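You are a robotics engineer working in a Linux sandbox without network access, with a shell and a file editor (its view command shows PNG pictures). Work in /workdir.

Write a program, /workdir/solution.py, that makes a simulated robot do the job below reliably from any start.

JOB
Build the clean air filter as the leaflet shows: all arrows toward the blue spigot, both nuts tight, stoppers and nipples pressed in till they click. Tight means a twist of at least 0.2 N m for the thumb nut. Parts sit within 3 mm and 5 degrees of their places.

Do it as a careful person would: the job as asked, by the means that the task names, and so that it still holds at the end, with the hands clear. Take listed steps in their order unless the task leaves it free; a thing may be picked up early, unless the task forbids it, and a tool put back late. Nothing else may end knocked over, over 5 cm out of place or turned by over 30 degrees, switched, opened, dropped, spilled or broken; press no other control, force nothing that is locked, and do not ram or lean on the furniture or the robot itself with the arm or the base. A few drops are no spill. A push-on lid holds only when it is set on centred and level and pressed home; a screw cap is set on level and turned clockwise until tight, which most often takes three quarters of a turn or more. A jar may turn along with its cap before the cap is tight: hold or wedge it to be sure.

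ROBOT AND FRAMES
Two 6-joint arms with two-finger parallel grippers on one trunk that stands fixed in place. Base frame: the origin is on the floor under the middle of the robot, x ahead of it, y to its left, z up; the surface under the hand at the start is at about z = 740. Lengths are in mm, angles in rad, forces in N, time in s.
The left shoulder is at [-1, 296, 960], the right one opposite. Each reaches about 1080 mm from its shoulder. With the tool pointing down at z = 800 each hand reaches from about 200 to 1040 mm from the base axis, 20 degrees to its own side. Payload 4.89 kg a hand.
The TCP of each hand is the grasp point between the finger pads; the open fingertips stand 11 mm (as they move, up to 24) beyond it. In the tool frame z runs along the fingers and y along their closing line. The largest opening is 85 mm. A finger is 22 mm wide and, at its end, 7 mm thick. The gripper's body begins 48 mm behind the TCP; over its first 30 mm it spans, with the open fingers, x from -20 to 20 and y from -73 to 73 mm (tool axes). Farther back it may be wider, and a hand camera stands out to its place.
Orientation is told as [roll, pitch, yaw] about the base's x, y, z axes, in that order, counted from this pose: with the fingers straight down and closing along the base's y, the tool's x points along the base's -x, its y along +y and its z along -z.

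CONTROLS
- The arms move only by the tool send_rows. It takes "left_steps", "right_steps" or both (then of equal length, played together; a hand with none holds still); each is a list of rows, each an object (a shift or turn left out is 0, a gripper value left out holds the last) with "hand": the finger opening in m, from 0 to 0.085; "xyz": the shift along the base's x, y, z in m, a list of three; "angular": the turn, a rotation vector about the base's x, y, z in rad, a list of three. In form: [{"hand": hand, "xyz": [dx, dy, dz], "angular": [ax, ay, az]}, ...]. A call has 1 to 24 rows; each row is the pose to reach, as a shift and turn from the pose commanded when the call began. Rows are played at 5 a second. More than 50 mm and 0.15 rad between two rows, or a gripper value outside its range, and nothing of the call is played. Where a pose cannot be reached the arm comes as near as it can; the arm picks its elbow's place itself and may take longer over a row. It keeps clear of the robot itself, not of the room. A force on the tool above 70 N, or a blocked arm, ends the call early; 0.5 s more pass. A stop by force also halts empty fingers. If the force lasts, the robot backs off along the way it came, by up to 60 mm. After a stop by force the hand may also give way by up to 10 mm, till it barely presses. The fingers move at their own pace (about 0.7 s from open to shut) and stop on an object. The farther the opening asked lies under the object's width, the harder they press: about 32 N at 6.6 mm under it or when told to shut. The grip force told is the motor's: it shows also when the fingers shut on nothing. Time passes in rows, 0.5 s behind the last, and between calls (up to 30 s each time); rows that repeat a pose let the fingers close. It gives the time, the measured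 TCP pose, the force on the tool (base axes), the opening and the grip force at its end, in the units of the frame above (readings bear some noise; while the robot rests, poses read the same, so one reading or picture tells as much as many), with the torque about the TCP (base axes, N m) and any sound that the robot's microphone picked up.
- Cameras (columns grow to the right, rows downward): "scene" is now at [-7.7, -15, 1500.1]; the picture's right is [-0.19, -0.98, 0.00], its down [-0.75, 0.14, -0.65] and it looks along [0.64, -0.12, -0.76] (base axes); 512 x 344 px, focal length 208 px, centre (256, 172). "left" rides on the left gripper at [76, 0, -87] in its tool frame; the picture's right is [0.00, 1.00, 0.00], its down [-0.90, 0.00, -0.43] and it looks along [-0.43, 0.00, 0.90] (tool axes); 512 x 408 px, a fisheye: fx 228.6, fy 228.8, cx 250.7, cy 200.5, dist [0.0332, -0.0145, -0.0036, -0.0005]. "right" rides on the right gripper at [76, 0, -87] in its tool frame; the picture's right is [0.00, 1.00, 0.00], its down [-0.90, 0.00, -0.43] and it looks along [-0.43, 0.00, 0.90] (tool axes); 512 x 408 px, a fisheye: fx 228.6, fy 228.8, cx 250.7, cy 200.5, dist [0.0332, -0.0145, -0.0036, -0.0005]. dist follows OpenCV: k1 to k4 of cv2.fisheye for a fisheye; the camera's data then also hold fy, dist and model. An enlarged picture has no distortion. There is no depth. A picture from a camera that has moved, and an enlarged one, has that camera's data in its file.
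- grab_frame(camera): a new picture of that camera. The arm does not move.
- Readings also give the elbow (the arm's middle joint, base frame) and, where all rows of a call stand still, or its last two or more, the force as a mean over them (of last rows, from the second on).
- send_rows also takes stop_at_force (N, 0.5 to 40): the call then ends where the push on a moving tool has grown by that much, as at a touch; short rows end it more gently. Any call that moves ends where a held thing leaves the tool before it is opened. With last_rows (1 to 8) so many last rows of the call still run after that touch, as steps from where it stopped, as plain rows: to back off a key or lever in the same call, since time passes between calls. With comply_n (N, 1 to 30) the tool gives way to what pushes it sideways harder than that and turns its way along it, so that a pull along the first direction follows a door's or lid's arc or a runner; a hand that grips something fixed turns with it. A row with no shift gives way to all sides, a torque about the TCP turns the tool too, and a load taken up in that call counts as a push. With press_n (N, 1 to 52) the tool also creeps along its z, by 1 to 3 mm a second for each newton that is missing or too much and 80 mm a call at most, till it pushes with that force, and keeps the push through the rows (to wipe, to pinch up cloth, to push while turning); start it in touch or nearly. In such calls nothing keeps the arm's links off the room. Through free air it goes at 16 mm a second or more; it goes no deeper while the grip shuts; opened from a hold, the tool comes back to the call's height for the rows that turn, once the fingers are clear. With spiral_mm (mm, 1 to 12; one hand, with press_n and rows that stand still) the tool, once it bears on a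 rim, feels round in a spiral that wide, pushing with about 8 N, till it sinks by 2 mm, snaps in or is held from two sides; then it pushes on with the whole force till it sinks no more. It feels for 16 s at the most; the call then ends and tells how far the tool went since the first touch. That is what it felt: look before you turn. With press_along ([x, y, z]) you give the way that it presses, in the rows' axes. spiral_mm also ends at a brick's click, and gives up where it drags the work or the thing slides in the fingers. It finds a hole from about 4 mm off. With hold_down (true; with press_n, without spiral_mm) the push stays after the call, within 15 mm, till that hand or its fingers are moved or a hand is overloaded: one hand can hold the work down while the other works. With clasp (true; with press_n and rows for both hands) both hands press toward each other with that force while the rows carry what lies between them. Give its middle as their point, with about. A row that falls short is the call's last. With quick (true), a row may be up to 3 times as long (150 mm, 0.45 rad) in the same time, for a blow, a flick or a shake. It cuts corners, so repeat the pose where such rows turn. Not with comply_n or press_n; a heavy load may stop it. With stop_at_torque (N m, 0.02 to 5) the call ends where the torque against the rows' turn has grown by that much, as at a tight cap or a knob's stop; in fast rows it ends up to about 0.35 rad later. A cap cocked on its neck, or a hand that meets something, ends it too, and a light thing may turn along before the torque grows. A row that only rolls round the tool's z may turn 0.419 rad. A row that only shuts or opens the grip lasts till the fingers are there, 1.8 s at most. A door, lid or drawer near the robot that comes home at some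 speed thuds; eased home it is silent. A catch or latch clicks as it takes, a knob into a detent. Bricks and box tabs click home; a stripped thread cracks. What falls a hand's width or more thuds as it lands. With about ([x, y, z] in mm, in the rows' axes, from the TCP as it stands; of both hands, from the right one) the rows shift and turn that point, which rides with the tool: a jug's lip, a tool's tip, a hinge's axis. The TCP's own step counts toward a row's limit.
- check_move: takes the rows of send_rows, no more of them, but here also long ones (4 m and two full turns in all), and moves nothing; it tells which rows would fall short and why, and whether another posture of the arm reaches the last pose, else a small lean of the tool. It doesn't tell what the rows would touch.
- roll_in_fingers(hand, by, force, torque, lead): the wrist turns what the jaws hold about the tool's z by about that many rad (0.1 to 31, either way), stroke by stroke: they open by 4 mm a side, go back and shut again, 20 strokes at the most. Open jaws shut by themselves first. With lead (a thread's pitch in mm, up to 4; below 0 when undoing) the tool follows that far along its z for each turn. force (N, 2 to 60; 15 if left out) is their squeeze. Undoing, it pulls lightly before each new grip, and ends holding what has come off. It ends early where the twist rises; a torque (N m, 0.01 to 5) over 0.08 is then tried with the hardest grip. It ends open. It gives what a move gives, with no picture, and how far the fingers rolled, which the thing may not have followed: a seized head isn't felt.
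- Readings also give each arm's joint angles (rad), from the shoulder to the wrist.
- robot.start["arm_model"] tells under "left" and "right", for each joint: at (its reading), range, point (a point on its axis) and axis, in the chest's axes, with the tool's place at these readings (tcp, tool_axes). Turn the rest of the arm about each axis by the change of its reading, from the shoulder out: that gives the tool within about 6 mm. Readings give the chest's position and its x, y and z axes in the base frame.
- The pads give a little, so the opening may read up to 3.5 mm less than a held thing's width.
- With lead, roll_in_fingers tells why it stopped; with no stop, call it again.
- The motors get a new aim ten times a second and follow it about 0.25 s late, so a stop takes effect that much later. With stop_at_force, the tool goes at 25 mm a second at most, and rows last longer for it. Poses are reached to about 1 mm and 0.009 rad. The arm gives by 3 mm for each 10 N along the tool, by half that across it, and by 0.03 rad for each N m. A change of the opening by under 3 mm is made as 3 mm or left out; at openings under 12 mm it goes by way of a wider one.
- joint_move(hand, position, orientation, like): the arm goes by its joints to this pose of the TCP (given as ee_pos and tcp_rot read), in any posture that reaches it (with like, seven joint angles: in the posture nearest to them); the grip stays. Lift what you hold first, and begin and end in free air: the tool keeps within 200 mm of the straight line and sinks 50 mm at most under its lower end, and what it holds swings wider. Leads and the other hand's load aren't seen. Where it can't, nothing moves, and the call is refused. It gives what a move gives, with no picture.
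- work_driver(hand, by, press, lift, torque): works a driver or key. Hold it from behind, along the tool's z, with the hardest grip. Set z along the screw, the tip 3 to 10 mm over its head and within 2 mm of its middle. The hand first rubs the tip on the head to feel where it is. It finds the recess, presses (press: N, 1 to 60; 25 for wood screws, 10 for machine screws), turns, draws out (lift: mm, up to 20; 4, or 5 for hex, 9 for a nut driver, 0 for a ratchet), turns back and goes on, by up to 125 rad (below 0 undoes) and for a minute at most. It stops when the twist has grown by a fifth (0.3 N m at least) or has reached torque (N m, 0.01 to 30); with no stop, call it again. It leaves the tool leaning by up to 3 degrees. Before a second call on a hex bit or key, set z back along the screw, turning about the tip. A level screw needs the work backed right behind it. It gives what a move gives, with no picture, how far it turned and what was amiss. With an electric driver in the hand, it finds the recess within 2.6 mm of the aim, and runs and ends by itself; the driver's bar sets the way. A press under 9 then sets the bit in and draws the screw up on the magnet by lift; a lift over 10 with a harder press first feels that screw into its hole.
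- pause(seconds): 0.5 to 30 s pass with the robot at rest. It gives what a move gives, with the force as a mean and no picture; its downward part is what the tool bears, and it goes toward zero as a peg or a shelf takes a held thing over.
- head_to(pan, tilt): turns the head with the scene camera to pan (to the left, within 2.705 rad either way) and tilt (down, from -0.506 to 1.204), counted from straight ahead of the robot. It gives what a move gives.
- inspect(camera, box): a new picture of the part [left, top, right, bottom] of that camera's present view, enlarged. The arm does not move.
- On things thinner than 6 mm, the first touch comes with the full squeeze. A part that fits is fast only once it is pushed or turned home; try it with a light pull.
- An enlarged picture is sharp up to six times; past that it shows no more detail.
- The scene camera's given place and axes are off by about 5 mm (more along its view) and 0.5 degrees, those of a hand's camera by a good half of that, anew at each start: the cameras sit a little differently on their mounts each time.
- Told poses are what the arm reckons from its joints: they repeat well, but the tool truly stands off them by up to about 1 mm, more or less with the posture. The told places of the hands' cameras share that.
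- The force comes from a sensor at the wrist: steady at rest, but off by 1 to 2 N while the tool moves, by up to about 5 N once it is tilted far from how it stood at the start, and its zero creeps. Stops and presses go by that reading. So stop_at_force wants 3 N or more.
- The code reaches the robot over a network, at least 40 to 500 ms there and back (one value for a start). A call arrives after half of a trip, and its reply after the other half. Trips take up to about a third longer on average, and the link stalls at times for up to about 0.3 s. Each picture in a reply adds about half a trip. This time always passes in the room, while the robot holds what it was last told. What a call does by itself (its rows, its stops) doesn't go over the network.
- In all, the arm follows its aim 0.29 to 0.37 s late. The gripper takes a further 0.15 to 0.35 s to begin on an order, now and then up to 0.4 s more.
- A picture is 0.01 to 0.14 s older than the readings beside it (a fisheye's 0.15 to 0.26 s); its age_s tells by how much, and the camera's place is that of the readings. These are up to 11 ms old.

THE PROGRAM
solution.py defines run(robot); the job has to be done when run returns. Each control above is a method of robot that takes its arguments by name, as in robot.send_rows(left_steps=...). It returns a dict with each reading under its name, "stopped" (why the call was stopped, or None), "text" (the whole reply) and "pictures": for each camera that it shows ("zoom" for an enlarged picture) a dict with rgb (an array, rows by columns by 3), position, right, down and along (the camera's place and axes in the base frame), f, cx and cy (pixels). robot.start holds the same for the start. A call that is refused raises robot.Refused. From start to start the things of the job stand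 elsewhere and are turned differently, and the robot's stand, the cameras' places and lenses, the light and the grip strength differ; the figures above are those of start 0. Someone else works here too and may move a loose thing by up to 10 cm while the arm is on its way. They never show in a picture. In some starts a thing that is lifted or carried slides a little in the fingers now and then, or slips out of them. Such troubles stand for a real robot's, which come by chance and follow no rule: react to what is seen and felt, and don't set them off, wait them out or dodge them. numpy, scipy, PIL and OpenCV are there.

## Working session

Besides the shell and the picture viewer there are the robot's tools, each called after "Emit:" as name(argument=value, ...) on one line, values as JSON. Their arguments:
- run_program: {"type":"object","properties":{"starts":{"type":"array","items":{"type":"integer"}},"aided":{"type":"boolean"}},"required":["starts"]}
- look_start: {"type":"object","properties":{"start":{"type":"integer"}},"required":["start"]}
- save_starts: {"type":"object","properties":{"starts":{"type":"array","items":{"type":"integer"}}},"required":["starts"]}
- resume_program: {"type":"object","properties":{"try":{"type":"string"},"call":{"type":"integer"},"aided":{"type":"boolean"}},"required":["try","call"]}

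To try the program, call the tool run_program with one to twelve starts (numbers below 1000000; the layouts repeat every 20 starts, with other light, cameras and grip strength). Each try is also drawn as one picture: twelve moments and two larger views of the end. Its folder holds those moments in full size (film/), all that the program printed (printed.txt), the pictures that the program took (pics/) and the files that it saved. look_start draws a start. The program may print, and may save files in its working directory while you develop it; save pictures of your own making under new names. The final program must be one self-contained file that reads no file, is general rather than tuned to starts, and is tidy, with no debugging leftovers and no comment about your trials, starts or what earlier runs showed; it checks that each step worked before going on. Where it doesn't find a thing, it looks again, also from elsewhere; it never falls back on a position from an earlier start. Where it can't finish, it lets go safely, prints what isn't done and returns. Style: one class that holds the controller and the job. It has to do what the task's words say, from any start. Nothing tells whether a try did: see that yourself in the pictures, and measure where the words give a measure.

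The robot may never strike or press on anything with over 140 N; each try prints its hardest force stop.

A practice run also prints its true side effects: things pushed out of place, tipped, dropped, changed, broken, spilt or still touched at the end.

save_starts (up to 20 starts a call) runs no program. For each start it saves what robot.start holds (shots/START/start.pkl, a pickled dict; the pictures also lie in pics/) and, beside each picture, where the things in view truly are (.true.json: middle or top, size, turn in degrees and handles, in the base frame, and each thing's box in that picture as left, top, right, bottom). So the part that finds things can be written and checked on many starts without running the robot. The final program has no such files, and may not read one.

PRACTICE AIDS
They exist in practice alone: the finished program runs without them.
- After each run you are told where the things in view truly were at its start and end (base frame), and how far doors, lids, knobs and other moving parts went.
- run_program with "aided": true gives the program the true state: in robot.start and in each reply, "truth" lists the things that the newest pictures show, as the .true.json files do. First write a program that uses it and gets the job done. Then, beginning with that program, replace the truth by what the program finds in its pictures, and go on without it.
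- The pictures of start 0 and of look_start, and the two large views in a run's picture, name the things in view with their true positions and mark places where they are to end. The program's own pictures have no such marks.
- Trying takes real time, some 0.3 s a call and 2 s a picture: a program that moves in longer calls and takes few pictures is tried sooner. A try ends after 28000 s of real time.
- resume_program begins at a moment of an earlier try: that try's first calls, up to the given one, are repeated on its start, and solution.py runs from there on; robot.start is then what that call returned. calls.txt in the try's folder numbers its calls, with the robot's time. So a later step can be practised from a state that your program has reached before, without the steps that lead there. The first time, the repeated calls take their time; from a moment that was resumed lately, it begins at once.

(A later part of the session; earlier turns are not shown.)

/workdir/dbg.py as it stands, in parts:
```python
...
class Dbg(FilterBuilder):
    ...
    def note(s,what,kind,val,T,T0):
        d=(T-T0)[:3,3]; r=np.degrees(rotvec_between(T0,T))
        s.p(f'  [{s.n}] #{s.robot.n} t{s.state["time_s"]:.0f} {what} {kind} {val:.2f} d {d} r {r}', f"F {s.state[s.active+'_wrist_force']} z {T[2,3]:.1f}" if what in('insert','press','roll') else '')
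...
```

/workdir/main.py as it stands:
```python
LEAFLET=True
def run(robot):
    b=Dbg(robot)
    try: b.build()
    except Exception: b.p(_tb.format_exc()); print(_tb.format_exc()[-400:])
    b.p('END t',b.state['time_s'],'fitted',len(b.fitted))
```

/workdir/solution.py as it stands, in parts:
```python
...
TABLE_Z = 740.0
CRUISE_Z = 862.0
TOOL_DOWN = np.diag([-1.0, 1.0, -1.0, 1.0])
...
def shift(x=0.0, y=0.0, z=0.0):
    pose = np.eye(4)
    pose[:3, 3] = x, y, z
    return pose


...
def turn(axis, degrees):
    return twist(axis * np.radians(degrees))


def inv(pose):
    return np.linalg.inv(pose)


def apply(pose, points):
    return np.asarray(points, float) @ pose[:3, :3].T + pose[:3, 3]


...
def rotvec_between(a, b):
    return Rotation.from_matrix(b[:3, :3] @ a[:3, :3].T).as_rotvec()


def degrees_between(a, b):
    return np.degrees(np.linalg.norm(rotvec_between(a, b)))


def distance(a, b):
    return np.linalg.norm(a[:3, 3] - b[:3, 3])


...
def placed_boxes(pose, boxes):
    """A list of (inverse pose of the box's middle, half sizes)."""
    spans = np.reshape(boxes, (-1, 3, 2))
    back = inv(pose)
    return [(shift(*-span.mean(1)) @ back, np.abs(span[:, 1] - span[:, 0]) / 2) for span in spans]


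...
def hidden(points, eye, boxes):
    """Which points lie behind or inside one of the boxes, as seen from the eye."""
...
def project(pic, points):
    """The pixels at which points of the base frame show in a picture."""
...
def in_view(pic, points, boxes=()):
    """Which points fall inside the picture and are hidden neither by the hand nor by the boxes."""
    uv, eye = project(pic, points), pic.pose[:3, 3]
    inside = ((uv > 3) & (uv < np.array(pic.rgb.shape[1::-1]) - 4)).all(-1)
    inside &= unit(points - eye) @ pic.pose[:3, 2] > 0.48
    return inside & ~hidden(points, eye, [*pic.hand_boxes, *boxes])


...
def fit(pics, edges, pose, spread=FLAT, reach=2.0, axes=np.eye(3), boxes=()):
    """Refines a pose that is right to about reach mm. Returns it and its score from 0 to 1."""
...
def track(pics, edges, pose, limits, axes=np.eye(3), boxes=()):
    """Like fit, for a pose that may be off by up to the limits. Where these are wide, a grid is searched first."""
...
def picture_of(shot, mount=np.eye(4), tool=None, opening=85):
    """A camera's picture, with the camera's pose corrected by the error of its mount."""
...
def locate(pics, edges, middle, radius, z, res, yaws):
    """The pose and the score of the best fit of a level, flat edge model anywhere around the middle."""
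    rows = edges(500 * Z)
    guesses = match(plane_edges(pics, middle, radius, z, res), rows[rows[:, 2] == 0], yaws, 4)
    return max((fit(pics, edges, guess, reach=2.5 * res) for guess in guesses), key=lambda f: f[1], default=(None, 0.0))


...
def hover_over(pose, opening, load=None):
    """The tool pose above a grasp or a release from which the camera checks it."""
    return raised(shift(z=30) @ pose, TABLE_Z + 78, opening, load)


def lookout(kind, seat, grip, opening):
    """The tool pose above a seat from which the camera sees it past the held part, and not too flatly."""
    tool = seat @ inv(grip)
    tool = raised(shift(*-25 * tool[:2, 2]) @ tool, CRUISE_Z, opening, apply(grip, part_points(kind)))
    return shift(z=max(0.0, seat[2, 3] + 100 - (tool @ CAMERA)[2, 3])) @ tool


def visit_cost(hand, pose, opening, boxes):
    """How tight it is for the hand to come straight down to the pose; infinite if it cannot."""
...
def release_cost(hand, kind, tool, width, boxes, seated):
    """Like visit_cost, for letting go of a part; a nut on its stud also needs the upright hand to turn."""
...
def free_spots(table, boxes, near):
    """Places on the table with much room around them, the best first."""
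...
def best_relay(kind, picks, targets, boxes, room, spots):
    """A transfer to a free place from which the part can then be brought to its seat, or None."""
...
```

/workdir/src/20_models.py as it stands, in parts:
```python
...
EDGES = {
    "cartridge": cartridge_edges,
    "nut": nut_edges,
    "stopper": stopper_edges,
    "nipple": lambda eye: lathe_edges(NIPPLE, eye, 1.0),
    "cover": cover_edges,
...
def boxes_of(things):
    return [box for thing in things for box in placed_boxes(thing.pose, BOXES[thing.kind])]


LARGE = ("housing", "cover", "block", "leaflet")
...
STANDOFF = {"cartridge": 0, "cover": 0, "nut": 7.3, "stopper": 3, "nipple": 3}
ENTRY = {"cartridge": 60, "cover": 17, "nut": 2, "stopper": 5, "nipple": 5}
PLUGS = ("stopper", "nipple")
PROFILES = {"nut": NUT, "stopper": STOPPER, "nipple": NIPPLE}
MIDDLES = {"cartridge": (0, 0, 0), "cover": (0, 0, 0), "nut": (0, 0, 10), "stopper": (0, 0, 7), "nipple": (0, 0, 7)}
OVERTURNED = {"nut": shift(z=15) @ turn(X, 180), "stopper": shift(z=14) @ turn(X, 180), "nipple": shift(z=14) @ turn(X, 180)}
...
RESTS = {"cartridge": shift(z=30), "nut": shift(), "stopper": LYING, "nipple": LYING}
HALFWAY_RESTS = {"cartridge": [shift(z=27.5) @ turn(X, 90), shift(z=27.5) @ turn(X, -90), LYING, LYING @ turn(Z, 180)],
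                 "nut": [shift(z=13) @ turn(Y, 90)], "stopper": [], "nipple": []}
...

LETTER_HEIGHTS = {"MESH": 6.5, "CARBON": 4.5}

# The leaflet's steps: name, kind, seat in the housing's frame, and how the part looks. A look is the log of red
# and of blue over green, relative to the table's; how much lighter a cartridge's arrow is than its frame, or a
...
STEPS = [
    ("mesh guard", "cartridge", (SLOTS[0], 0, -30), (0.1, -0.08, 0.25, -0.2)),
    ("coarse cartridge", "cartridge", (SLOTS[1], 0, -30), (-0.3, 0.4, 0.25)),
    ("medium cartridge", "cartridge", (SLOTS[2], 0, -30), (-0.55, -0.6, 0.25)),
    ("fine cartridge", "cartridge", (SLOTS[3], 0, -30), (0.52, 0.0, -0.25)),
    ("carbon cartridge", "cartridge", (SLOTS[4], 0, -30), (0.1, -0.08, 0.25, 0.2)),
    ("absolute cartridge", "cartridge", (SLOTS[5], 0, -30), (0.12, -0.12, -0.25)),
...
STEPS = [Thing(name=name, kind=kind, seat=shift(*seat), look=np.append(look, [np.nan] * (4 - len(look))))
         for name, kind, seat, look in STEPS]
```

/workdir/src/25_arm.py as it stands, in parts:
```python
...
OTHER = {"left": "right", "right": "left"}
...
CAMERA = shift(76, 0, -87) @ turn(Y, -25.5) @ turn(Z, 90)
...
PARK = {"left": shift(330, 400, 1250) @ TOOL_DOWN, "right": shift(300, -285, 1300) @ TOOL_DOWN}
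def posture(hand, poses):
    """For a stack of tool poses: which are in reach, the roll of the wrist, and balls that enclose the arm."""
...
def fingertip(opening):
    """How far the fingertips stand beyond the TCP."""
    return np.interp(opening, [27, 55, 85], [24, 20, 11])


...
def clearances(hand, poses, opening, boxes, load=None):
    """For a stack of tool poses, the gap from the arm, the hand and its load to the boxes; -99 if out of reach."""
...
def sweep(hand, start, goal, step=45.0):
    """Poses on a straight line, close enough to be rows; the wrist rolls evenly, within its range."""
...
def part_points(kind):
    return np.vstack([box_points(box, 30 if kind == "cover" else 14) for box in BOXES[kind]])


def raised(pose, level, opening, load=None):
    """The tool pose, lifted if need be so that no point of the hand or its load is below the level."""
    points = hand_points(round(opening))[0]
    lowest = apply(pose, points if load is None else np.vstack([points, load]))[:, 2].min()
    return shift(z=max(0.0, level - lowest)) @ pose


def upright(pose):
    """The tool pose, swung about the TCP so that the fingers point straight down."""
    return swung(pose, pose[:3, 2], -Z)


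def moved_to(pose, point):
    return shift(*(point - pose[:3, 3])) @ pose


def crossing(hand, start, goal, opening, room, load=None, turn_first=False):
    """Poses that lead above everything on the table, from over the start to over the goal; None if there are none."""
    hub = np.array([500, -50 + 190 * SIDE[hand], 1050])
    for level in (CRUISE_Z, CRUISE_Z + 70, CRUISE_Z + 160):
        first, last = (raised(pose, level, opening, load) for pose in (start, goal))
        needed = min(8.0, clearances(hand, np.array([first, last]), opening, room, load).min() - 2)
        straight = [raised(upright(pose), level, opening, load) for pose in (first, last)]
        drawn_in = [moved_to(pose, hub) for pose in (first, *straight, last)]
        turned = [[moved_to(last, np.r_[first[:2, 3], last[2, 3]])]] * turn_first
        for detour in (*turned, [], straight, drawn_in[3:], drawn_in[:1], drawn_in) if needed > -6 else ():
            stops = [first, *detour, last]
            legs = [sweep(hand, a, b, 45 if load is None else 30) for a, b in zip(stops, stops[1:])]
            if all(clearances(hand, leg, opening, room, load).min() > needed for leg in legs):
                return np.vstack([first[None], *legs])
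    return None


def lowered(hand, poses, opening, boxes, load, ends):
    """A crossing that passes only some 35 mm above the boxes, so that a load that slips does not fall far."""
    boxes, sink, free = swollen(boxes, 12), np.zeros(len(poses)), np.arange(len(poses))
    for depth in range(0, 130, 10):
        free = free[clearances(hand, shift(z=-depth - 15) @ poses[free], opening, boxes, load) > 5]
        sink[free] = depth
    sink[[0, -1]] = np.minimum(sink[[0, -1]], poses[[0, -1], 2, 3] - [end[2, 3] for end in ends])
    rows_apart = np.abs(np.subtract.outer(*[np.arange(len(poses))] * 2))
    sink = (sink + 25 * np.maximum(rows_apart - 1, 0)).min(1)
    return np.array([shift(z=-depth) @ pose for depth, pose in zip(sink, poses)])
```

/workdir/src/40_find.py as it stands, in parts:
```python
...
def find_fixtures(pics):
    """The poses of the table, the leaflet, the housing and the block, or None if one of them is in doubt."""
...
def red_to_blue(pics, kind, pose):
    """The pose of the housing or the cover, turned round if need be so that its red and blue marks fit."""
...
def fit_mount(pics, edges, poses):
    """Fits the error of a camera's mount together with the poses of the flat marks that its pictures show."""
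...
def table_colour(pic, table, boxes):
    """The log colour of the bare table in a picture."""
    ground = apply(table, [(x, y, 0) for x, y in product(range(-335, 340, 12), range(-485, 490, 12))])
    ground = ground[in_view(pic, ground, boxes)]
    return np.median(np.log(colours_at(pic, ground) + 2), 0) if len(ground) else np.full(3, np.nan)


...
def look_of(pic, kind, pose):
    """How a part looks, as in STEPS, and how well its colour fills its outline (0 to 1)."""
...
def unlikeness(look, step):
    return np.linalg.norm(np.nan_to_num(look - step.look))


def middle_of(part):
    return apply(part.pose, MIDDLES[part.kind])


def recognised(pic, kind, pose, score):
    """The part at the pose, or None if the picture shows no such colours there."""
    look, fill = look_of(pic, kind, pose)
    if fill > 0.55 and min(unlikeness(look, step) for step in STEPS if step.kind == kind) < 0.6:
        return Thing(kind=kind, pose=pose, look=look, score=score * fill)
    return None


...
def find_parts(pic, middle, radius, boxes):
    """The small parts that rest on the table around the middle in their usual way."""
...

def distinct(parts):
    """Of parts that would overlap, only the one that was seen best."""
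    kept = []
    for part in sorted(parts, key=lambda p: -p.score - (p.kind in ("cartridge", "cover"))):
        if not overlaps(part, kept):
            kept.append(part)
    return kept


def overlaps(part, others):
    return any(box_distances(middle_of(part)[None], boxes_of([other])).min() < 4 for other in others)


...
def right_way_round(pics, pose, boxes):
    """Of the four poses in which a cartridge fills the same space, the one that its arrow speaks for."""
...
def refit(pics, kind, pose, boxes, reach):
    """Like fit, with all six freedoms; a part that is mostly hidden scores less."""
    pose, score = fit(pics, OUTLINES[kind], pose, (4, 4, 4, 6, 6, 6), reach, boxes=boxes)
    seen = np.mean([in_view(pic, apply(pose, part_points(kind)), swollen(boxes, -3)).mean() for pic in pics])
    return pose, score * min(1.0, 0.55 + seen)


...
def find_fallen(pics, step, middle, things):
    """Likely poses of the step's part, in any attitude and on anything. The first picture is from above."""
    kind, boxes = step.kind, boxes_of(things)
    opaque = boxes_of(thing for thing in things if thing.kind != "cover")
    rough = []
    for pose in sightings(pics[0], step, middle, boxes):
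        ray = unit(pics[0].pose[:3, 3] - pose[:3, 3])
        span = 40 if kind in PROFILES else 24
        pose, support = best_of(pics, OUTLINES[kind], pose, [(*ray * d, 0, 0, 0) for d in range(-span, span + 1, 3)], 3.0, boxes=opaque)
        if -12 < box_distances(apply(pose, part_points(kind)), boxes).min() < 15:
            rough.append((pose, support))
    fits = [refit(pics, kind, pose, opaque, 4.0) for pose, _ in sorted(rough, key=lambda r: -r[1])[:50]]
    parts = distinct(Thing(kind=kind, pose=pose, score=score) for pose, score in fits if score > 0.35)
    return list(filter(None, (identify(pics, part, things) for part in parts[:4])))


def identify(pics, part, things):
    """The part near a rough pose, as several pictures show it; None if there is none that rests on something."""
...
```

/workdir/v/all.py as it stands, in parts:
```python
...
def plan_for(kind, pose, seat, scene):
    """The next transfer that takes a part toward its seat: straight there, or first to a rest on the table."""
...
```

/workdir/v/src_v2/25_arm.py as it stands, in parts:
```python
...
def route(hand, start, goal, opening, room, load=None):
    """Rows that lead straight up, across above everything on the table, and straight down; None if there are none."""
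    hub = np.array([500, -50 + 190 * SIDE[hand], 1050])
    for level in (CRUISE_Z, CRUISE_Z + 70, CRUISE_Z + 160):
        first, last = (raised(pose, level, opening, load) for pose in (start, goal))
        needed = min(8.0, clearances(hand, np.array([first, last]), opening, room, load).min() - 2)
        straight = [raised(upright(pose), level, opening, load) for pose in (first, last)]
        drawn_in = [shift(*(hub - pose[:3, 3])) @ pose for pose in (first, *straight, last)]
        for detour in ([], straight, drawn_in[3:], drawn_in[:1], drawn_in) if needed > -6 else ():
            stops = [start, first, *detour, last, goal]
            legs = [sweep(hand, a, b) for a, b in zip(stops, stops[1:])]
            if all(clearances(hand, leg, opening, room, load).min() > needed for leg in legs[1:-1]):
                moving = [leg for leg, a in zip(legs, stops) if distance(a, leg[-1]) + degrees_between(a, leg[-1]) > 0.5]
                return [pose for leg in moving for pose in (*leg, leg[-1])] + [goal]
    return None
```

```bash
cd /workdir && python - <<'EOF'
s=open('src/20_models.py').read()
s=s.replace('(0.1, -0.08, 0.25, -0.2)','(0.1, -0.08, 0.25, -0.3)').replace('(0.1, -0.08, 0.25, 0.2)','(0.1, -0.08, 0.25, 0.3)')
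s=s.replace('''
LETTER_HEIGHTS = {"MESH": 6.5, "CARBON": 4.5}
''','''LETTER_HEIGHTS = {"MESH": 6.5, "CARBON": 4.5}
''')
open('src/20_models.py','w').write(s)
s=open('src/25_arm.py').read()
s=s.replace('def crossing(hand, start, goal, opening, room, load=None, turn_first=False):','def crossing(hand, start, goal, opening, room, load=None):')
s=s.replace('''        turned = [[moved_to(last, np.r_[first[:2, 3], last[2, 3]])]] * turn_first
''','').replace('for detour in (*turned, [], straight','for detour in ([], straight')
s=s.replace('"""A crossing that passes only some 35 mm above the boxes, so that a load that slips does not fall far."""','"""A crossing that carries its load no higher than it must: some 35 mm above the boxes."""')
open('src/25_arm.py','w').write(s)

s=open('src/40_find.py').read()
s=s.replace('''    fits = [refit(pics, kind, pose, opaque, 4.0) for pose, _ in sorted(rough, key=lambda r: -r[1])[:50]]
    parts = distinct(Thing(kind=kind, pose=pose, score=score) for pose, score in fits if score > 0.35)
''','''    fits = [refit(pics, kind, pose, opaque, 4.0) for pose, _ in sorted(rough, key=lambda r: -r[1])[:50]]
    if kind in PROFILES:
        fits = [(pose, score) for pose, score in fits if any(recognised(pic, kind, pose, score) for pic in pics[:2])]
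    parts = distinct(Thing(kind=kind, pose=pose, score=score) for pose, score in fits if score > 0.35)
''')
s=s.replace('''        return Thing(kind=kind, pose=pose, look=look, score=score * fill)''','''        return Thing(kind=kind, pose=pose, look=look, score=score)''')
open('src/40_find.py','w').write(s)
EOF
cat > src/50_control.py <<'EOF'


class FilterBuilder:
    """Drives the robot and builds the filter. A step that goes wrong raises RuntimeError."""

    def __init__(self, robot):
        self.robot = robot
        self.state = robot.start
        self.mount = {hand: np.eye(4) for hand in SIDE}
        self.ground = {hand: np.zeros(3) for hand in SIDE}
        self.active = "left"
        self.fixtures = {}
        self.loose = []
        self.fitted = []
        self.held = None
        self.lost_at = None

    # ------------------------------------------------------------ what is where

    def things(self, without=None):
        return [thing for thing in (*self.fixtures.values(), *self.loose, *self.fitted) if thing is not without]

    def obstacles(self, without=None):
        return boxes_of(self.things(without))

    def room(self):
        """What a travelling arm keeps clear of: the walls, the leaflet and a layer over everything on the table."""
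        table, leaflet = self.fixtures["table"], self.fixtures["leaflet"]
        return boxes_of([table, leaflet]) + placed_boxes(table.pose, [(-350, 350, -500, 500, 0, CRUISE_Z - TABLE_Z - 14)])

    def scene_for(self, part):
        """What the planning of a transfer needs to know."""
        boxes = self.obstacles(part)
        spots = free_spots(self.fixtures["table"].pose, boxes, part.pose[:3, 3])
        return Thing(boxes=boxes, room=self.room(), spots=spots, active=self.active)

    def seat_of(self, step):
        return self.fixtures["housing"].pose @ step.seat

    def filter_top(self):
        """The cover once it is on, and else the housing."""
        return next((part for part in self.fitted if part.kind == "cover"), self.fixtures["housing"])

    def move_filter(self, pose_of_top):
        change = pose_of_top @ inv(self.filter_top().pose)
        for thing in (self.fixtures["housing"], *self.fitted):
            thing.pose = change @ thing.pose

    def wanted(self):
        return STEPS[len(self.fitted):]

    def named_parts(self):
        """Pairs the steps still to do with the parts that look most like theirs, or with None."""
        steps, parts = self.wanted(), self.loose + [self.held.part] if self.held else self.loose
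        costs = np.array([[unlikeness(part.look, step) - 0.2 * part.score if part.kind == step.kind else 9.0
                           for part in parts] + [0.35] * len(steps) for step in steps])
        return [(steps[i], parts[j] if j < len(parts) else None) for i, j in zip(*linear_sum_assignment(costs))]

    def parts_for(self, step):
        return [part for named, part in self.named_parts() if named.name == step.name and part]

    def missing(self):
        return list({step.name: step for step, part in self.named_parts() if part is None}.values())

    def forget(self, part):
        self.loose = [other for other in self.loose if other is not part]

    def lose(self, part, why):
        """Notes that a part is not where it was thought to be, and ends the attempt."""
        self.forget(part)
        self.lost_at = middle_of(part)
        raise RuntimeError(why)

    # ------------------------------------------------------------ moving

    def call(self, control, **arguments):
        """Uses one of the robot's controls and keeps its readings. Returns why it stopped, or None."""
        self.state = getattr(self.robot, control)(**arguments)
        return self.state["stopped"]

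    def tool(self, hand):
        pose = shift(*self.state[f"{hand}_ee_pos"])
        pose[:3, :3] = Rotation.from_euler("xyz", self.state[f"{hand}_tcp_rot"]).as_matrix()
        return pose @ TOOL_DOWN

    def opening(self, hand):
        return self.state[f"{hand}_width"]

    def load(self, hand):
        """Points on the part that the hand holds, in the tool's frame."""
        return apply(self.held.grip, part_points(self.held.part.kind)) if self.held and self.held.hand == hand else None

    def play(self, hand, poses, opening=None, **options):
        """Sends the poses as rows. Returns why the robot stopped, or None."""
        grip = {} if opening is None else {"hand": opening / 1000}
        base = self.tool(hand)
        for first in range(0, len(poses), 24):
            batch = poses[first:first + 24]
            rows = [{"xyz": ((pose - base)[:3, 3] / 1000).tolist(), "angular": rotvec_between(base, pose).tolist(), **grip}
                    for pose in batch]
            if self.call("send_rows", **{f"{hand}_steps": rows}, **options):
                break
            base = batch[-1]
        return self.state["stopped"]

    def glide(self, hand, goal, step=45.0, **options):
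        return self.play(hand, [*sweep(hand, self.tool(hand), goal, step), goal], **options)

    def settle(self, hand, goal, opening=None):
        """Goes straight to a pose nearby and corrects what the arm leaves over."""
        for _ in range(3):
            if stopped := self.glide(hand, goal, opening=opening):
                raise RuntimeError(stopped)
            if distance(self.tool(hand), goal) < 0.6:
                return

    def align_over(self, hand, goal, opening=None):
        self.settle(hand, shift(z=self.tool(hand)[2, 3] - goal[2, 3]) @ goal, opening)

    def lower(self, hand, goal, force, beyond):
        """Goes straight down to a little beyond the goal, or until a touch. Returns the height left."""
        height = distance(self.tool(hand), goal)
        heights = [*np.linspace(height, 4, int(height / 20) + 2)[1:-1], *np.arange(min(height, 4), -beyond, -2), -beyond]
        stopped = self.play(hand, [shift(z=z) @ goal for z in heights], stop_at_force=force)
        if stopped and "as was asked" not in stopped:
            raise RuntimeError(stopped)
        return self.tool(hand)[2, 3] - goal[2, 3]

    def rise(self, hand, height):
        self.glide(hand, shift(z=height) @ self.tool(hand), 25)

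    def grip(self, hand, opening):
        self.call("send_rows", **{f"{hand}_steps": [{"hand": min(opening, 85) / 1000}]})
        return self.opening(hand)

    def move(self, hand, goal, opening=None):
        """Goes straight up, across the table and straight down to the goal."""
        for _ in range(3):
            start, load, widest = self.tool(hand), self.load(hand), max(opening or 0, self.opening(hand))
            across = crossing(hand, start, goal, widest, self.room(), load)
            if across is None:
                raise RuntimeError(f"the {hand} arm has no clear way")
            if load is not None and not self.missing():
                across = lowered(hand, across, widest, self.obstacles(), load, (start, goal))
            stops = [start, across[0], *across, across[-1], goal, goal]
            if stopped := self.play(hand, [row for a, b in zip(stops, stops[1:]) for row in sweep(hand, a, b)], opening):
                raise RuntimeError(stopped)
            if distance(self.tool(hand), goal) < 3 and degrees_between(self.tool(hand), goal) < 2:
                return
        raise RuntimeError(f"the {hand} arm falls short")

    def travel(self, hand, goal, opening=None):
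        """Moves one hand to the goal, with the other one out of its way."""
        if distance(self.tool(OTHER[hand]), PARK[OTHER[hand]]) > 20:
            self.move(OTHER[hand], PARK[OTHER[hand]])
        self.active = hand
        self.move(hand, goal, opening)

    # ------------------------------------------------------------ looking

    def snap(self, hand, point=None, radius=None):
        """A picture from the hand's camera: all that it sees, or enlarged around a point."""
        tool = self.tool(hand)
        if point is None:
            shot = self.robot.grab_frame(camera=hand)["pictures"][hand]
        else:
            lens = picture_of(self.robot.start["pictures"][hand])
            lens.pose = tool @ CAMERA @ self.mount[hand]
            half = np.clip(lens.focal[0] * np.arctan(radius / np.linalg.norm(lens.pose[:3, 3] - point)), 30, 200)
            middle = np.clip(project(lens, point), half, np.array(lens.rgb.shape[1::-1]) - half)
            box = [round(value) for value in (*(middle - half), *(middle + half))]
            shot = self.robot.inspect(camera=hand, box=box)["pictures"]["zoom"]
        pic = picture_of(shot, self.mount[hand], tool, self.opening(hand))
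        pic.ground = self.ground[hand]
        return pic

    def snap_part(self, hand, kind, pose, radius=45):
        return self.snap(hand) if kind == "cover" else self.snap(hand, apply(pose, MIDDLES[kind]), radius)

    def go_view(self, point, range_, hands=tuple(SIDE), yaws=range(-135, 181, 45), leans=(0, 15, 30)):
        """Brings a camera to where it looks at the point from that far. Returns its hand, or None."""
        boxes, options = self.obstacles() + self.room(), []
        leaflet = boxes_of([self.fixtures["leaflet"]])
        for hand in hands:
            views = list(product(yaws, leans))
            poses = np.array([raised(shift(*point) @ turn(Z, yaw) @ turn(Y, -lean) @ shift(76 - 0.09 * range_, 0, range_ - 87)
                                     @ TOOL_DOWN, CRUISE_Z + 5, 85) for yaw, lean in views])
            rolls = posture(hand, np.array([self.tool(hand), *poses]))[1]
            for pose, (_, lean), roll, gap in zip(poses, views, rolls[1:], clearances(hand, poses, 85, boxes)):
                if gap > 15 and not hidden(np.asarray(point, float), (pose @ CAMERA)[:3, 3], leaflet):
                    cost = abs(lean - leans[0]) + 4 * abs(roll - rolls[0]) + 10 * (hand != self.active)
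                    options.append((cost, hand, pose))
        for _, hand, pose in sorted(options, key=lambda option: option[0]):
            if crossing(hand, self.tool(hand), pose, 85, self.room()) is not None:
                self.travel(hand, pose, 85)
                return hand
        return None

    def views_around(self, point, range_, radius):
        """Enlarged pictures of a point: one from above, and then slanting ones from three sides."""
        sides = [(range(-135, 181, 45), (0, 15, 30))] + [((yaw, yaw - 30, yaw + 30), (30, 15)) for yaw in (-120, 0, 120)]
        return [self.snap(hand, point, radius) for yaws, leans in sides
                if (hand := self.go_view(point, range_, yaws=yaws, leans=leans))]

    def find_room(self):
        """Finds the table, the leaflet, the housing and the block from high above. Tells whether it did."""
        pics = [self.snap(hand) for hand in SIDE]
        for ahead, pitch in ((440, 15), (540, 10), (400, 25)):
            for hand, y in (("left", 200), ("right", -290)):
                self.glide(hand, shift(ahead, y, 1200) @ turn(Y, -pitch) @ TOOL_DOWN, opening=85)
            pics += [self.snap(hand) for hand in SIDE]
            if found := find_fixtures(pics):
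                self.fixtures = {kind: Thing(kind=kind, pose=pose) for kind, pose in found.items()}
                return True
        return False

    def calibrate(self, hand):
        """Measures how the hand's camera sits and sees, from views of the housing and the block. Tells whether it could."""
        marks = [self.fixtures["housing"], self.fixtures["block"]]
        point = (marks[0].pose[:3, 3] + marks[1].pose[:3, 3]) / 2 + 50 * SIDE[hand] * Y
        views = [((-135, -90), 15, 250), ((0,), 30, 270), ((0,), 0, 190), ((90,), 15, 230), ((135, 160), 0, 270)]
        pics = [self.snap(hand) for yaws, lean, range_ in views
                if self.go_view(point, range_, [hand], np.multiply(yaws, SIDE[hand]), [lean])]
        error, poses, score = fit_mount(pics, [EDGES[mark.kind] for mark in marks], [mark.pose for mark in marks])
        self.note("calibrate", hand, score, error, np.eye(4))
        if score > 0.55:
            self.mount[hand] = self.mount[hand] @ error
            marks[0].pose, marks[1].pose = poses
            standing = boxes_of([*marks, self.fixtures["leaflet"]])
            self.ground[hand] = np.nanmedian([table_colour(pic, self.fixtures["table"].pose, standing) for pic in pics], 0)
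        return score > 0.55

    def get_bearings(self):
        for _ in range(3):
            if self.find_room() and all(self.calibrate(hand) for hand in SIDE):
                return
            if self.fixtures:
                self.travel("left", PARK["left"])
        raise RuntimeError("the table, the leaflet or the housing was not found")

EOF
cat > src/60_job.py <<'EOF'
    def relocate(self, kind, point, heights):
        """Looks around a point for the housing or the cover, lying level. Returns its pose, or None."""
        hand = self.go_view(np.array([*point[:2], TABLE_Z]), 330)
        if hand is None:
            return None
        pics = [self.snap(hand)]
        pose, score = max((locate(pics, EDGES[kind], point, 330, z, 1.5, np.arange(0, 360, 1.5)) for z in heights),
                          key=lambda f: f[1])
        self.note("relocate", kind, score, pose, pose)
        return red_to_blue(pics, kind, pose) if score > 0.45 else None

    def search_points(self, near):
        """Places on the table to look at, the nearest first, and then again from between them."""
        table = self.fixtures["table"].pose
        for xs, ys in (((-230, 0), (-360, -120, 120, 360)), ((200,), (-360, 360)), ((-280, -115, 90), range(-420, 421, 210))):
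            points = list(apply(table, [(x, y, 0) for x, y in product(xs, ys)]))
            while points:
                near = points.pop(np.argmin([np.linalg.norm(point - near) for point in points]))
                yield near

    def on_table(self, point):
        return (np.abs(apply(inv(self.fixtures["table"].pose), point)[:2]) < (352, 502)).all()

    def observe(self, point):
        """Looks down on a part of the table: notes the small parts that rest there as usual, and those that have gone."""
        if hand := self.go_view(point, 380):
            pic = self.snap(hand, point, 180)
            for part in self.loose:
                if part.kind != "cover" and has_gone(pic, part, self.obstacles(part)):
                    self.forget(part)
            large = [thing for thing in self.things() if thing.kind in LARGE]
            seen = [part for part in find_parts(pic, point, 220, boxes_of(large)) if self.on_table(middle_of(part))]
            self.loose = distinct(self.loose + seen)

    def examine(self, part):
        """The part as close views from all sides show it, or None if they do not bear it out."""
        pics = self.views_around(middle_of(part), 190, 35 if part.kind in PROFILES else 60)
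        found = identify(pics, part, self.things(part)) if pics else None
        self.note("examine", part.kind, found.score if found else 0, found.pose if found else part.pose, part.pose)
        return found if found and found.score > 0.62 else None

    def look_for_fallen(self, point):
        """Looks around a point from several sides for the missing parts, in any attitude."""
        pics = self.views_around(point + 30 * Z, 300, 130)
        for step in self.missing() if len(pics) > 1 else ():
            for guess in find_fallen(pics, step, point, self.things()) if step.kind != "cover" else ():
                self.note("fallen", guess.kind, guess.score, guess.pose, np.eye(4))
                if self.missing() and self.on_table(middle_of(guess)) and not overlaps(guess, self.loose + self.fitted):
                    self.loose += filter(None, [self.examine(guess)])

    def look_for_cover(self, near):
        front = apply(self.fixtures["table"].pose, [(-240, y, 0) for y in (0, -200, 200)])
        for point in (near, *front, *self.search_points(near)):
            pose = self.relocate("cover", point, [TABLE_Z + 8])
            if pose is not None:
                self.loose.append(Thing(kind="cover", pose=pose, look=np.zeros(4), score=1.0))
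                return

    def survey(self, step):
        """Looks for the parts that are not accounted for: first where one was lost, and then all over the table."""
        lost_at, self.lost_at = self.lost_at, None
        near = np.array([*(apply(self.fixtures["table"].pose, (-240, 0, 0)) if lost_at is None else lost_at)[:2], TABLE_Z])
        if any(missed.kind == "cover" for missed in self.missing()):
            self.look_for_cover(near)
        searches = [] if lost_at is None else [(self.observe, near), (self.look_for_fallen, near)]
        for search, point in searches + [(self.observe, point) for point in self.search_points(near)]:
            if self.missing():
                search(point)
        for point in sorted(self.search_points(near), key=lambda point: np.linalg.norm(point - near)):
            if not self.parts_for(step):
                self.look_for_fallen(point)

    def confirm(self, hand, part):
        """Takes a close look at a loose part, and corrects its pose and its look."""
        kind, boxes = part.kind, self.obstacles(part)
        pic = self.snap_part(hand, kind, part.pose)
        guesses = [part.pose, part.pose @ OVERTURNED[kind]] if kind in PROFILES else [part.pose]
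        pose, score = max((track([pic], EDGES[kind], guess, (9, 9, 0, 0, 0, 12), boxes=boxes) for guess in guesses),
                          key=lambda f: f[1])
        pose = right_way_round([pic], pose, boxes) if kind == "cartridge" else pose
        look, fill = (part.look, 1.0) if kind == "cover" else look_of(pic, kind, pose)
        self.note("confirm", f"{kind} fill {fill:.2f} {look}", score, pose, part.pose)
        if score < 0.45 or fill < 0.35:
            self.lose(part, "it is no longer where it was")
        part.pose, part.look = pose, look

    def measure_seat(self, hand, step):
        """Corrects the filter's pose from a picture of the housing, or of the cover on it. Tells whether it is there."""
        mark = self.filter_top()
        pic = self.snap(hand, self.seat_of(step)[:3, 3], 90) if mark.kind == "cover" else self.snap(hand)
        opaque = [part for part in self.fitted if part.kind in PROFILES]
        if self.held and step.kind != "cover":
            opaque.append(Thing(kind=step.kind, pose=self.tool(hand) @ self.held.grip))
        pose, score = track([pic], EDGES[mark.kind], mark.pose, (6, 6, 0, 0, 0, 1), boxes=boxes_of(opaque))
        self.note("seat", mark.kind, score, pose, mark.pose)
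        if score > 0.45:
            self.move_filter(pose)
        return score > 0.45

    def measure_grip(self):
        """Corrects the pose of the held part in the hand. Tells whether it is seen there."""
        hand, kind = self.held.hand, self.held.part.kind
        tool = self.tool(hand)
        pose, sight = tool @ self.held.grip, (tool @ turn(Y, -35))[:3, :3]
        pic = self.snap_part(hand, kind, pose, 45 if kind == "cartridge" else 28)
        limits = (6, 1.5, 1.5, 1, 12, 1) if kind in PLUGS else (10, 1.5, 12, 2, 16, 2)
        found, score = track([pic], EDGES[kind], pose, limits, sight)
        self.note("grip", kind, score, inv(tool) @ found, self.held.grip)
        if score > 0.5:
            self.held.grip = inv(tool) @ found
        return score > 0.5

    def sees_seated(self, hand, step):
        """Whether the hand's camera shows the step's part on its seat."""
        seat = self.seat_of(step) @ shift(z=0.7 * (step.kind in PLUGS))
        pic = self.snap_part(hand, step.kind, seat)
        boxes = boxes_of([self.fixtures["housing"]]) if step.kind == "cartridge" else ()
        pose, score = fit([pic], EDGES[step.kind], seat, (1.5, 1.5, 0.3, 0, 0, 0.5), boxes=boxes)
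        look, fill = (step.look, 1.0) if step.kind == "cover" else look_of(pic, step.kind, pose)
        self.note("seated", f"{step.kind} fill {fill:.2f} unl {unlikeness(look, step):.2f}", score, pose, seat)
        return score > 0.56 and distance(pose, seat) < 3.5 and fill > 0.2 and unlikeness(look, step) < 0.6

    # ------------------------------------------------------------ handling

    def plan(self, part, step):
        plan = plan_for(part.kind, part.pose, self.seat_of(step), self.scene_for(part))
        if plan is None:
            self.lose(part, "no way to take it was found")
        return plan

    def approach(self, part, step):
        """Brings a hand over a loose part, as it really lies. Returns the plan for taking it."""
        for _ in range(4):
            plan, planned = self.plan(part, step), part.pose
            self.travel(plan.hand, hover_over(part.pose @ plan.grasp.pose, plan.grasp.opening), max(plan.grasp.opening, 50))
            self.confirm(plan.hand, part)
            if all(part is not other for other in self.parts_for(step)):
                raise RuntimeError("another part was taken for it")
            if distance(planned, part.pose) < 4 and degrees_between(planned, part.pose) < 12:
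                return plan
        return self.lose(part, "it does not lie still")

    def pick_up(self, part, hand, grasp):
        goal = part.pose @ grasp.pose
        self.align_over(hand, goal, grasp.opening)
        if self.lower(hand, goal, 6, beyond=0) > 2.5:
            self.lose(part, "the fingers met something on their way down")
        width = self.grip(hand, 0)
        self.note("grasp", part.kind, width, self.tool(hand), goal)
        if abs(width - grasp.width) > 5:
            self.grip(hand, grasp.opening)
            self.lose(part, "the fingers did not close on it")
        self.forget(part)
        self.held = Thing(hand=hand, part=part, grip=inv(self.tool(hand)) @ part.pose, width=width)
        self.rise(hand, 30)
        self.check_hold()

    def still_holds(self):
        """Whether the fingers still have their part; if not, notes where it was lost."""
        if self.held and self.opening(self.held.hand) < self.held.width - 6:
            self.held, self.lost_at = None, self.tool(self.held.hand)[:3, 3]
        return self.held is not None

    def check_hold(self):
        if not self.still_holds():
            raise RuntimeError("it slipped out of the fingers")

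    def let_go(self, gap):
        hand, self.held = self.held.hand, None
        self.grip(hand, self.opening(hand) + gap)

    def set_down(self, target):
        """Puts the held part on the table."""
        held, hand = self.held, self.held.hand
        self.travel(hand, shift(z=35) @ target @ inv(held.grip))
        self.check_hold()
        self.measure_grip()
        goal = target @ inv(held.grip)
        self.align_over(hand, goal)
        self.lower(hand, goal, 4, beyond=4)
        self.let_go(14)
        self.rise(hand, 60)
        held.part.pose = target
        self.loose.append(held.part)

    def put_aside(self):
        """Puts the held part on a free place, so that it can be taken anew."""
        held, kind, tool = self.held, self.held.part.kind, self.tool(self.held.hand)
        pick = Thing(hand=held.hand, grasp=Thing(pose=inv(held.grip), width=held.width), tool=tool, cost=0, tightness=0)
        rests = [RESTS[kind], *HALFWAY_RESTS[kind]] if kind in RESTS else []
        plan = best_relay(kind, [pick], rests, self.scene_for(held.part), lambda laid: True)
        self.set_down(plan.target if plan else held.part.pose)

    def insert(self, step, target):
        """Brings the held part down onto its seat; where it does not go in, it is measured anew and tried a little aside."""
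        held, hand, housing = self.held, self.held.hand, self.fixtures["housing"]
        seat = inv(housing.pose) @ target
        for x, y in ((0, 0), (0, 0), (1, 0), (-1, 0), (0, 1), (0, -1)):
            self.travel(hand, lookout(step.kind, housing.pose @ seat, held.grip, held.width))
            self.check_hold()
            if not self.measure_seat(hand, step):
                raise RuntimeError("the housing is not where it was")
            if not self.measure_grip():
                raise RuntimeError("it is not seen between the fingers")
            goal = housing.pose @ shift(x, y, STANDOFF[step.kind]) @ seat @ inv(held.grip)
            if step.kind == "nut" and degrees_between(goal, upright(goal)) < 4:
                goal = upright(goal)
            if release_cost(hand, step.kind, shift(z=3.5) @ goal, held.width - 2, self.obstacles(), True) == np.inf:
                raise RuntimeError("it has slid too far in the fingers")
            self.glide(hand, shift(z=self.tool(hand)[2, 3] - goal[2, 3]) @ goal)
            self.settle(hand, shift(z=ENTRY[step.kind] + 7) @ goal)
            left = self.lower(hand, goal, 7, beyond=4)
            self.note("insert", step.kind, left, self.tool(hand), goal)
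            if step.kind in PLUGS and left > 2:
                self.play(hand, [self.tool(hand)] * 3, press_n=9, spiral_mm=4, press_along=[0, 0, -1])
                left = self.tool(hand)[2, 3] - goal[2, 3]
                self.note("insert", "spiral", left, self.tool(hand), goal)
            self.check_hold()
            if left < (2 if step.kind in PLUGS else 2.5):
                return
        raise RuntimeError("it would not go in")

    def tighten(self, step):
        """Screws down the nut that the hand holds on its stud; one that binds too early is taken off again."""
        held, hand = self.held, self.held.hand
        home = (self.seat_of(step) @ inv(held.grip))[2, 3]
        self.play(hand, [self.tool(hand)] * 3, press_n=8)
        self.held = None
        for _ in range(6):
            self.call("roll_in_fingers", hand=hand, by=31, lead=1.25, torque=0.33)
            height, tight = self.tool(hand)[2, 3] - home, "rose to the torque" in self.state["text"]
            self.note("roll", "nut", height, self.tool(hand), self.tool(hand))
            if tight and abs(height) < 2.5:
                return
            if tight and height > 0:
                self.call("roll_in_fingers", hand=hand, by=-31, lead=-1.25)
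                self.held = held if abs(self.opening(hand) - held.width) < 3 else None
                break
            if height < -1:
                self.rise(hand, -height)
        self.lost_at = self.seat_of(step)[:3, 3]
        raise RuntimeError("it did not get tight")

    def press_home(self, step):
        """Presses a plug that stands in its hole with the closed fingertips, till it clicks."""
        top, boxes = self.seat_of(step) @ shift(z=PROFILES[step.kind][-1][0] + fingertip(0)), self.obstacles()
        options = [(visit_cost(hand, pose, 0, boxes) + 3 * (hand != self.active), hand, pose)
                   for hand in SIDE for pose in (top @ turn(Z, a) @ TOOL_DOWN for a in range(0, 360, 30))]
        _, hand, goal = min(options, key=lambda option: option[0])
        self.travel(hand, shift(z=40) @ goal, 0)
        if not self.sees_seated(hand, step):
            self.lost_at = top[:3, 3]
            raise RuntimeError("it does not stand in its hole")
        for force in (28, 38):
            self.settle(hand, shift(z=8) @ goal)
            stopped = self.play(hand, [shift(z=z) @ goal for z in np.arange(6, -16, -1.5)], stop_at_force=force)
            clicked, height = "snap" in self.state["text"], self.tool(hand)[2, 3] - goal[2, 3]
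            self.note("press", step.kind, clicked, self.tool(hand), goal)
            self.rise(hand, 20)
            if clicked:
                return
        if not stopped or abs(height) > 1:
            raise RuntimeError("it did not click")

    def place(self, step, failures):
        """Fetches the step's part. Tells whether it is on its seat now, or has only been moved to a better place."""
        if self.lost_at is not None or not self.parts_for(step):
            self.survey(step)
        parts = sorted(self.parts_for(step), key=lambda part: distance(part.pose, self.seat_of(step)))
        if not parts:
            raise LookupError(f"the {step.name} was not found")
        part = parts[failures // 2 % len(parts)]
        if part.score < 0.6 and (found := self.examine(part)):
            vars(part).update(vars(found))
        plan = self.approach(part, step)
        self.pick_up(part, plan.hand, plan.grasp)
        if plan.seated:
            self.insert(step, plan.target)
        else:
            self.set_down(plan.target)
        return plan.seated

    def fasten(self, step):
        """Tightens, presses or just lets go of the part on its seat, and checks the result."""
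        hand = self.active
        if self.held:
            self.tighten(step) if step.kind == "nut" else self.let_go(7)
            self.rise(hand, 45)
        if step.kind in PLUGS:
            self.press_home(step)
        elif not self.sees_seated(hand, step):
            self.lost_at = self.seat_of(step)[:3, 3]
            raise RuntimeError("it is not seen in its place")

    def recover(self, step):
        """After a failed attempt, frees the hand and looks at the filter. Tells whether the step's part is in it."""
        self.rise(self.active, 30)
        if self.still_holds():
            self.put_aside()
        top, point = self.filter_top(), self.seat_of(step)[:3, 3]
        hand = self.go_view(point, 200)
        if hand and self.measure_seat(hand, step):
            return not self.parts_for(step) and step.kind != "nut" and self.sees_seated(hand, step)
        pose = self.relocate(top.kind, top.pose[:3, 3], [top.pose[2, 3]])
        if pose is not None:
            self.move_filter(pose)
        return False

    def do_step(self, step):
        """Works on a step till it is done, looking anew after each attempt that went wrong."""
        failures, troubled = 0, False
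        for _ in range(14):
            try:
                if (troubled and self.recover(step)) or self.place(step, failures):
                    self.fasten(step)
                    self.fitted.append(Thing(kind=step.kind, pose=self.seat_of(step)))
                    return
                troubled = False
            except (RuntimeError, self.robot.Refused) as trouble:
                print(f"{step.name}: {trouble}")
                self.note_trouble(step, trouble)
                failures, troubled = failures + 1, True
        raise RuntimeError(f"gave up on the {step.name}")

    def withdraw(self):
        """Puts down what is still held and takes both hands away."""
        for hand in (self.active, OTHER[self.active]):
            try:
                if self.still_holds():
                    self.put_aside()
                self.move(hand, PARK[hand], 85)
            except (RuntimeError, self.robot.Refused) as trouble:
                print(trouble)
                self.rise(hand, 60)

    def build(self):
        try:
            self.get_bearings()
            for step in STEPS:
                self.do_step(step)
        except (RuntimeError, LookupError, self.robot.Refused) as trouble:
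            print(trouble)
        if self.fixtures:
            self.withdraw()
        print("Not done: " + ", ".join(step.name for step in self.wanted()) if self.wanted() else "The filter is built.")
EOF
cat > src/90_run.py <<'EOF'


def run(robot):
    FilterBuilder(robot).build()
EOF
python - <<'EOF'
s=open('src/40_find.py').read()
s=s.replace('''def distinct(parts):''','''def has_gone(pic, part, boxes):
    """Whether a picture shows a part's place well, but not the part."""
    shown = in_view(pic, apply(part.pose, part_points(part.kind)), boxes).mean() > 0.9
    return shown and fit([pic], EDGES[part.kind], part.pose, boxes=boxes)[1] < 0.45


def distinct(parts):''')
open('src/40_find.py','w').write(s)
EOF
cat > build.sh <<'EOF'
#!/bin/sh
# no argument: development build with logging; "final": the plain program
cd /workdir
if [ "$1" = final ]; then cat src/*.py | grep -v 'self\.note' > solution.py; else cat src/[1-8]*.py dbg.py main.py > solution.py; fi
python -c "import ast;ast.parse(open('solution.py').read())"; wc -l solution.py
EOF
sed -n '/def recover/,/def do_step/p' src/60_job.py | head -3
```

```text
    def recover(self, step):
        """After a failed attempt, frees the hand and looks at the filter. Tells whether the step's part is in it."""
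        self.rise(self.active, 30)
```

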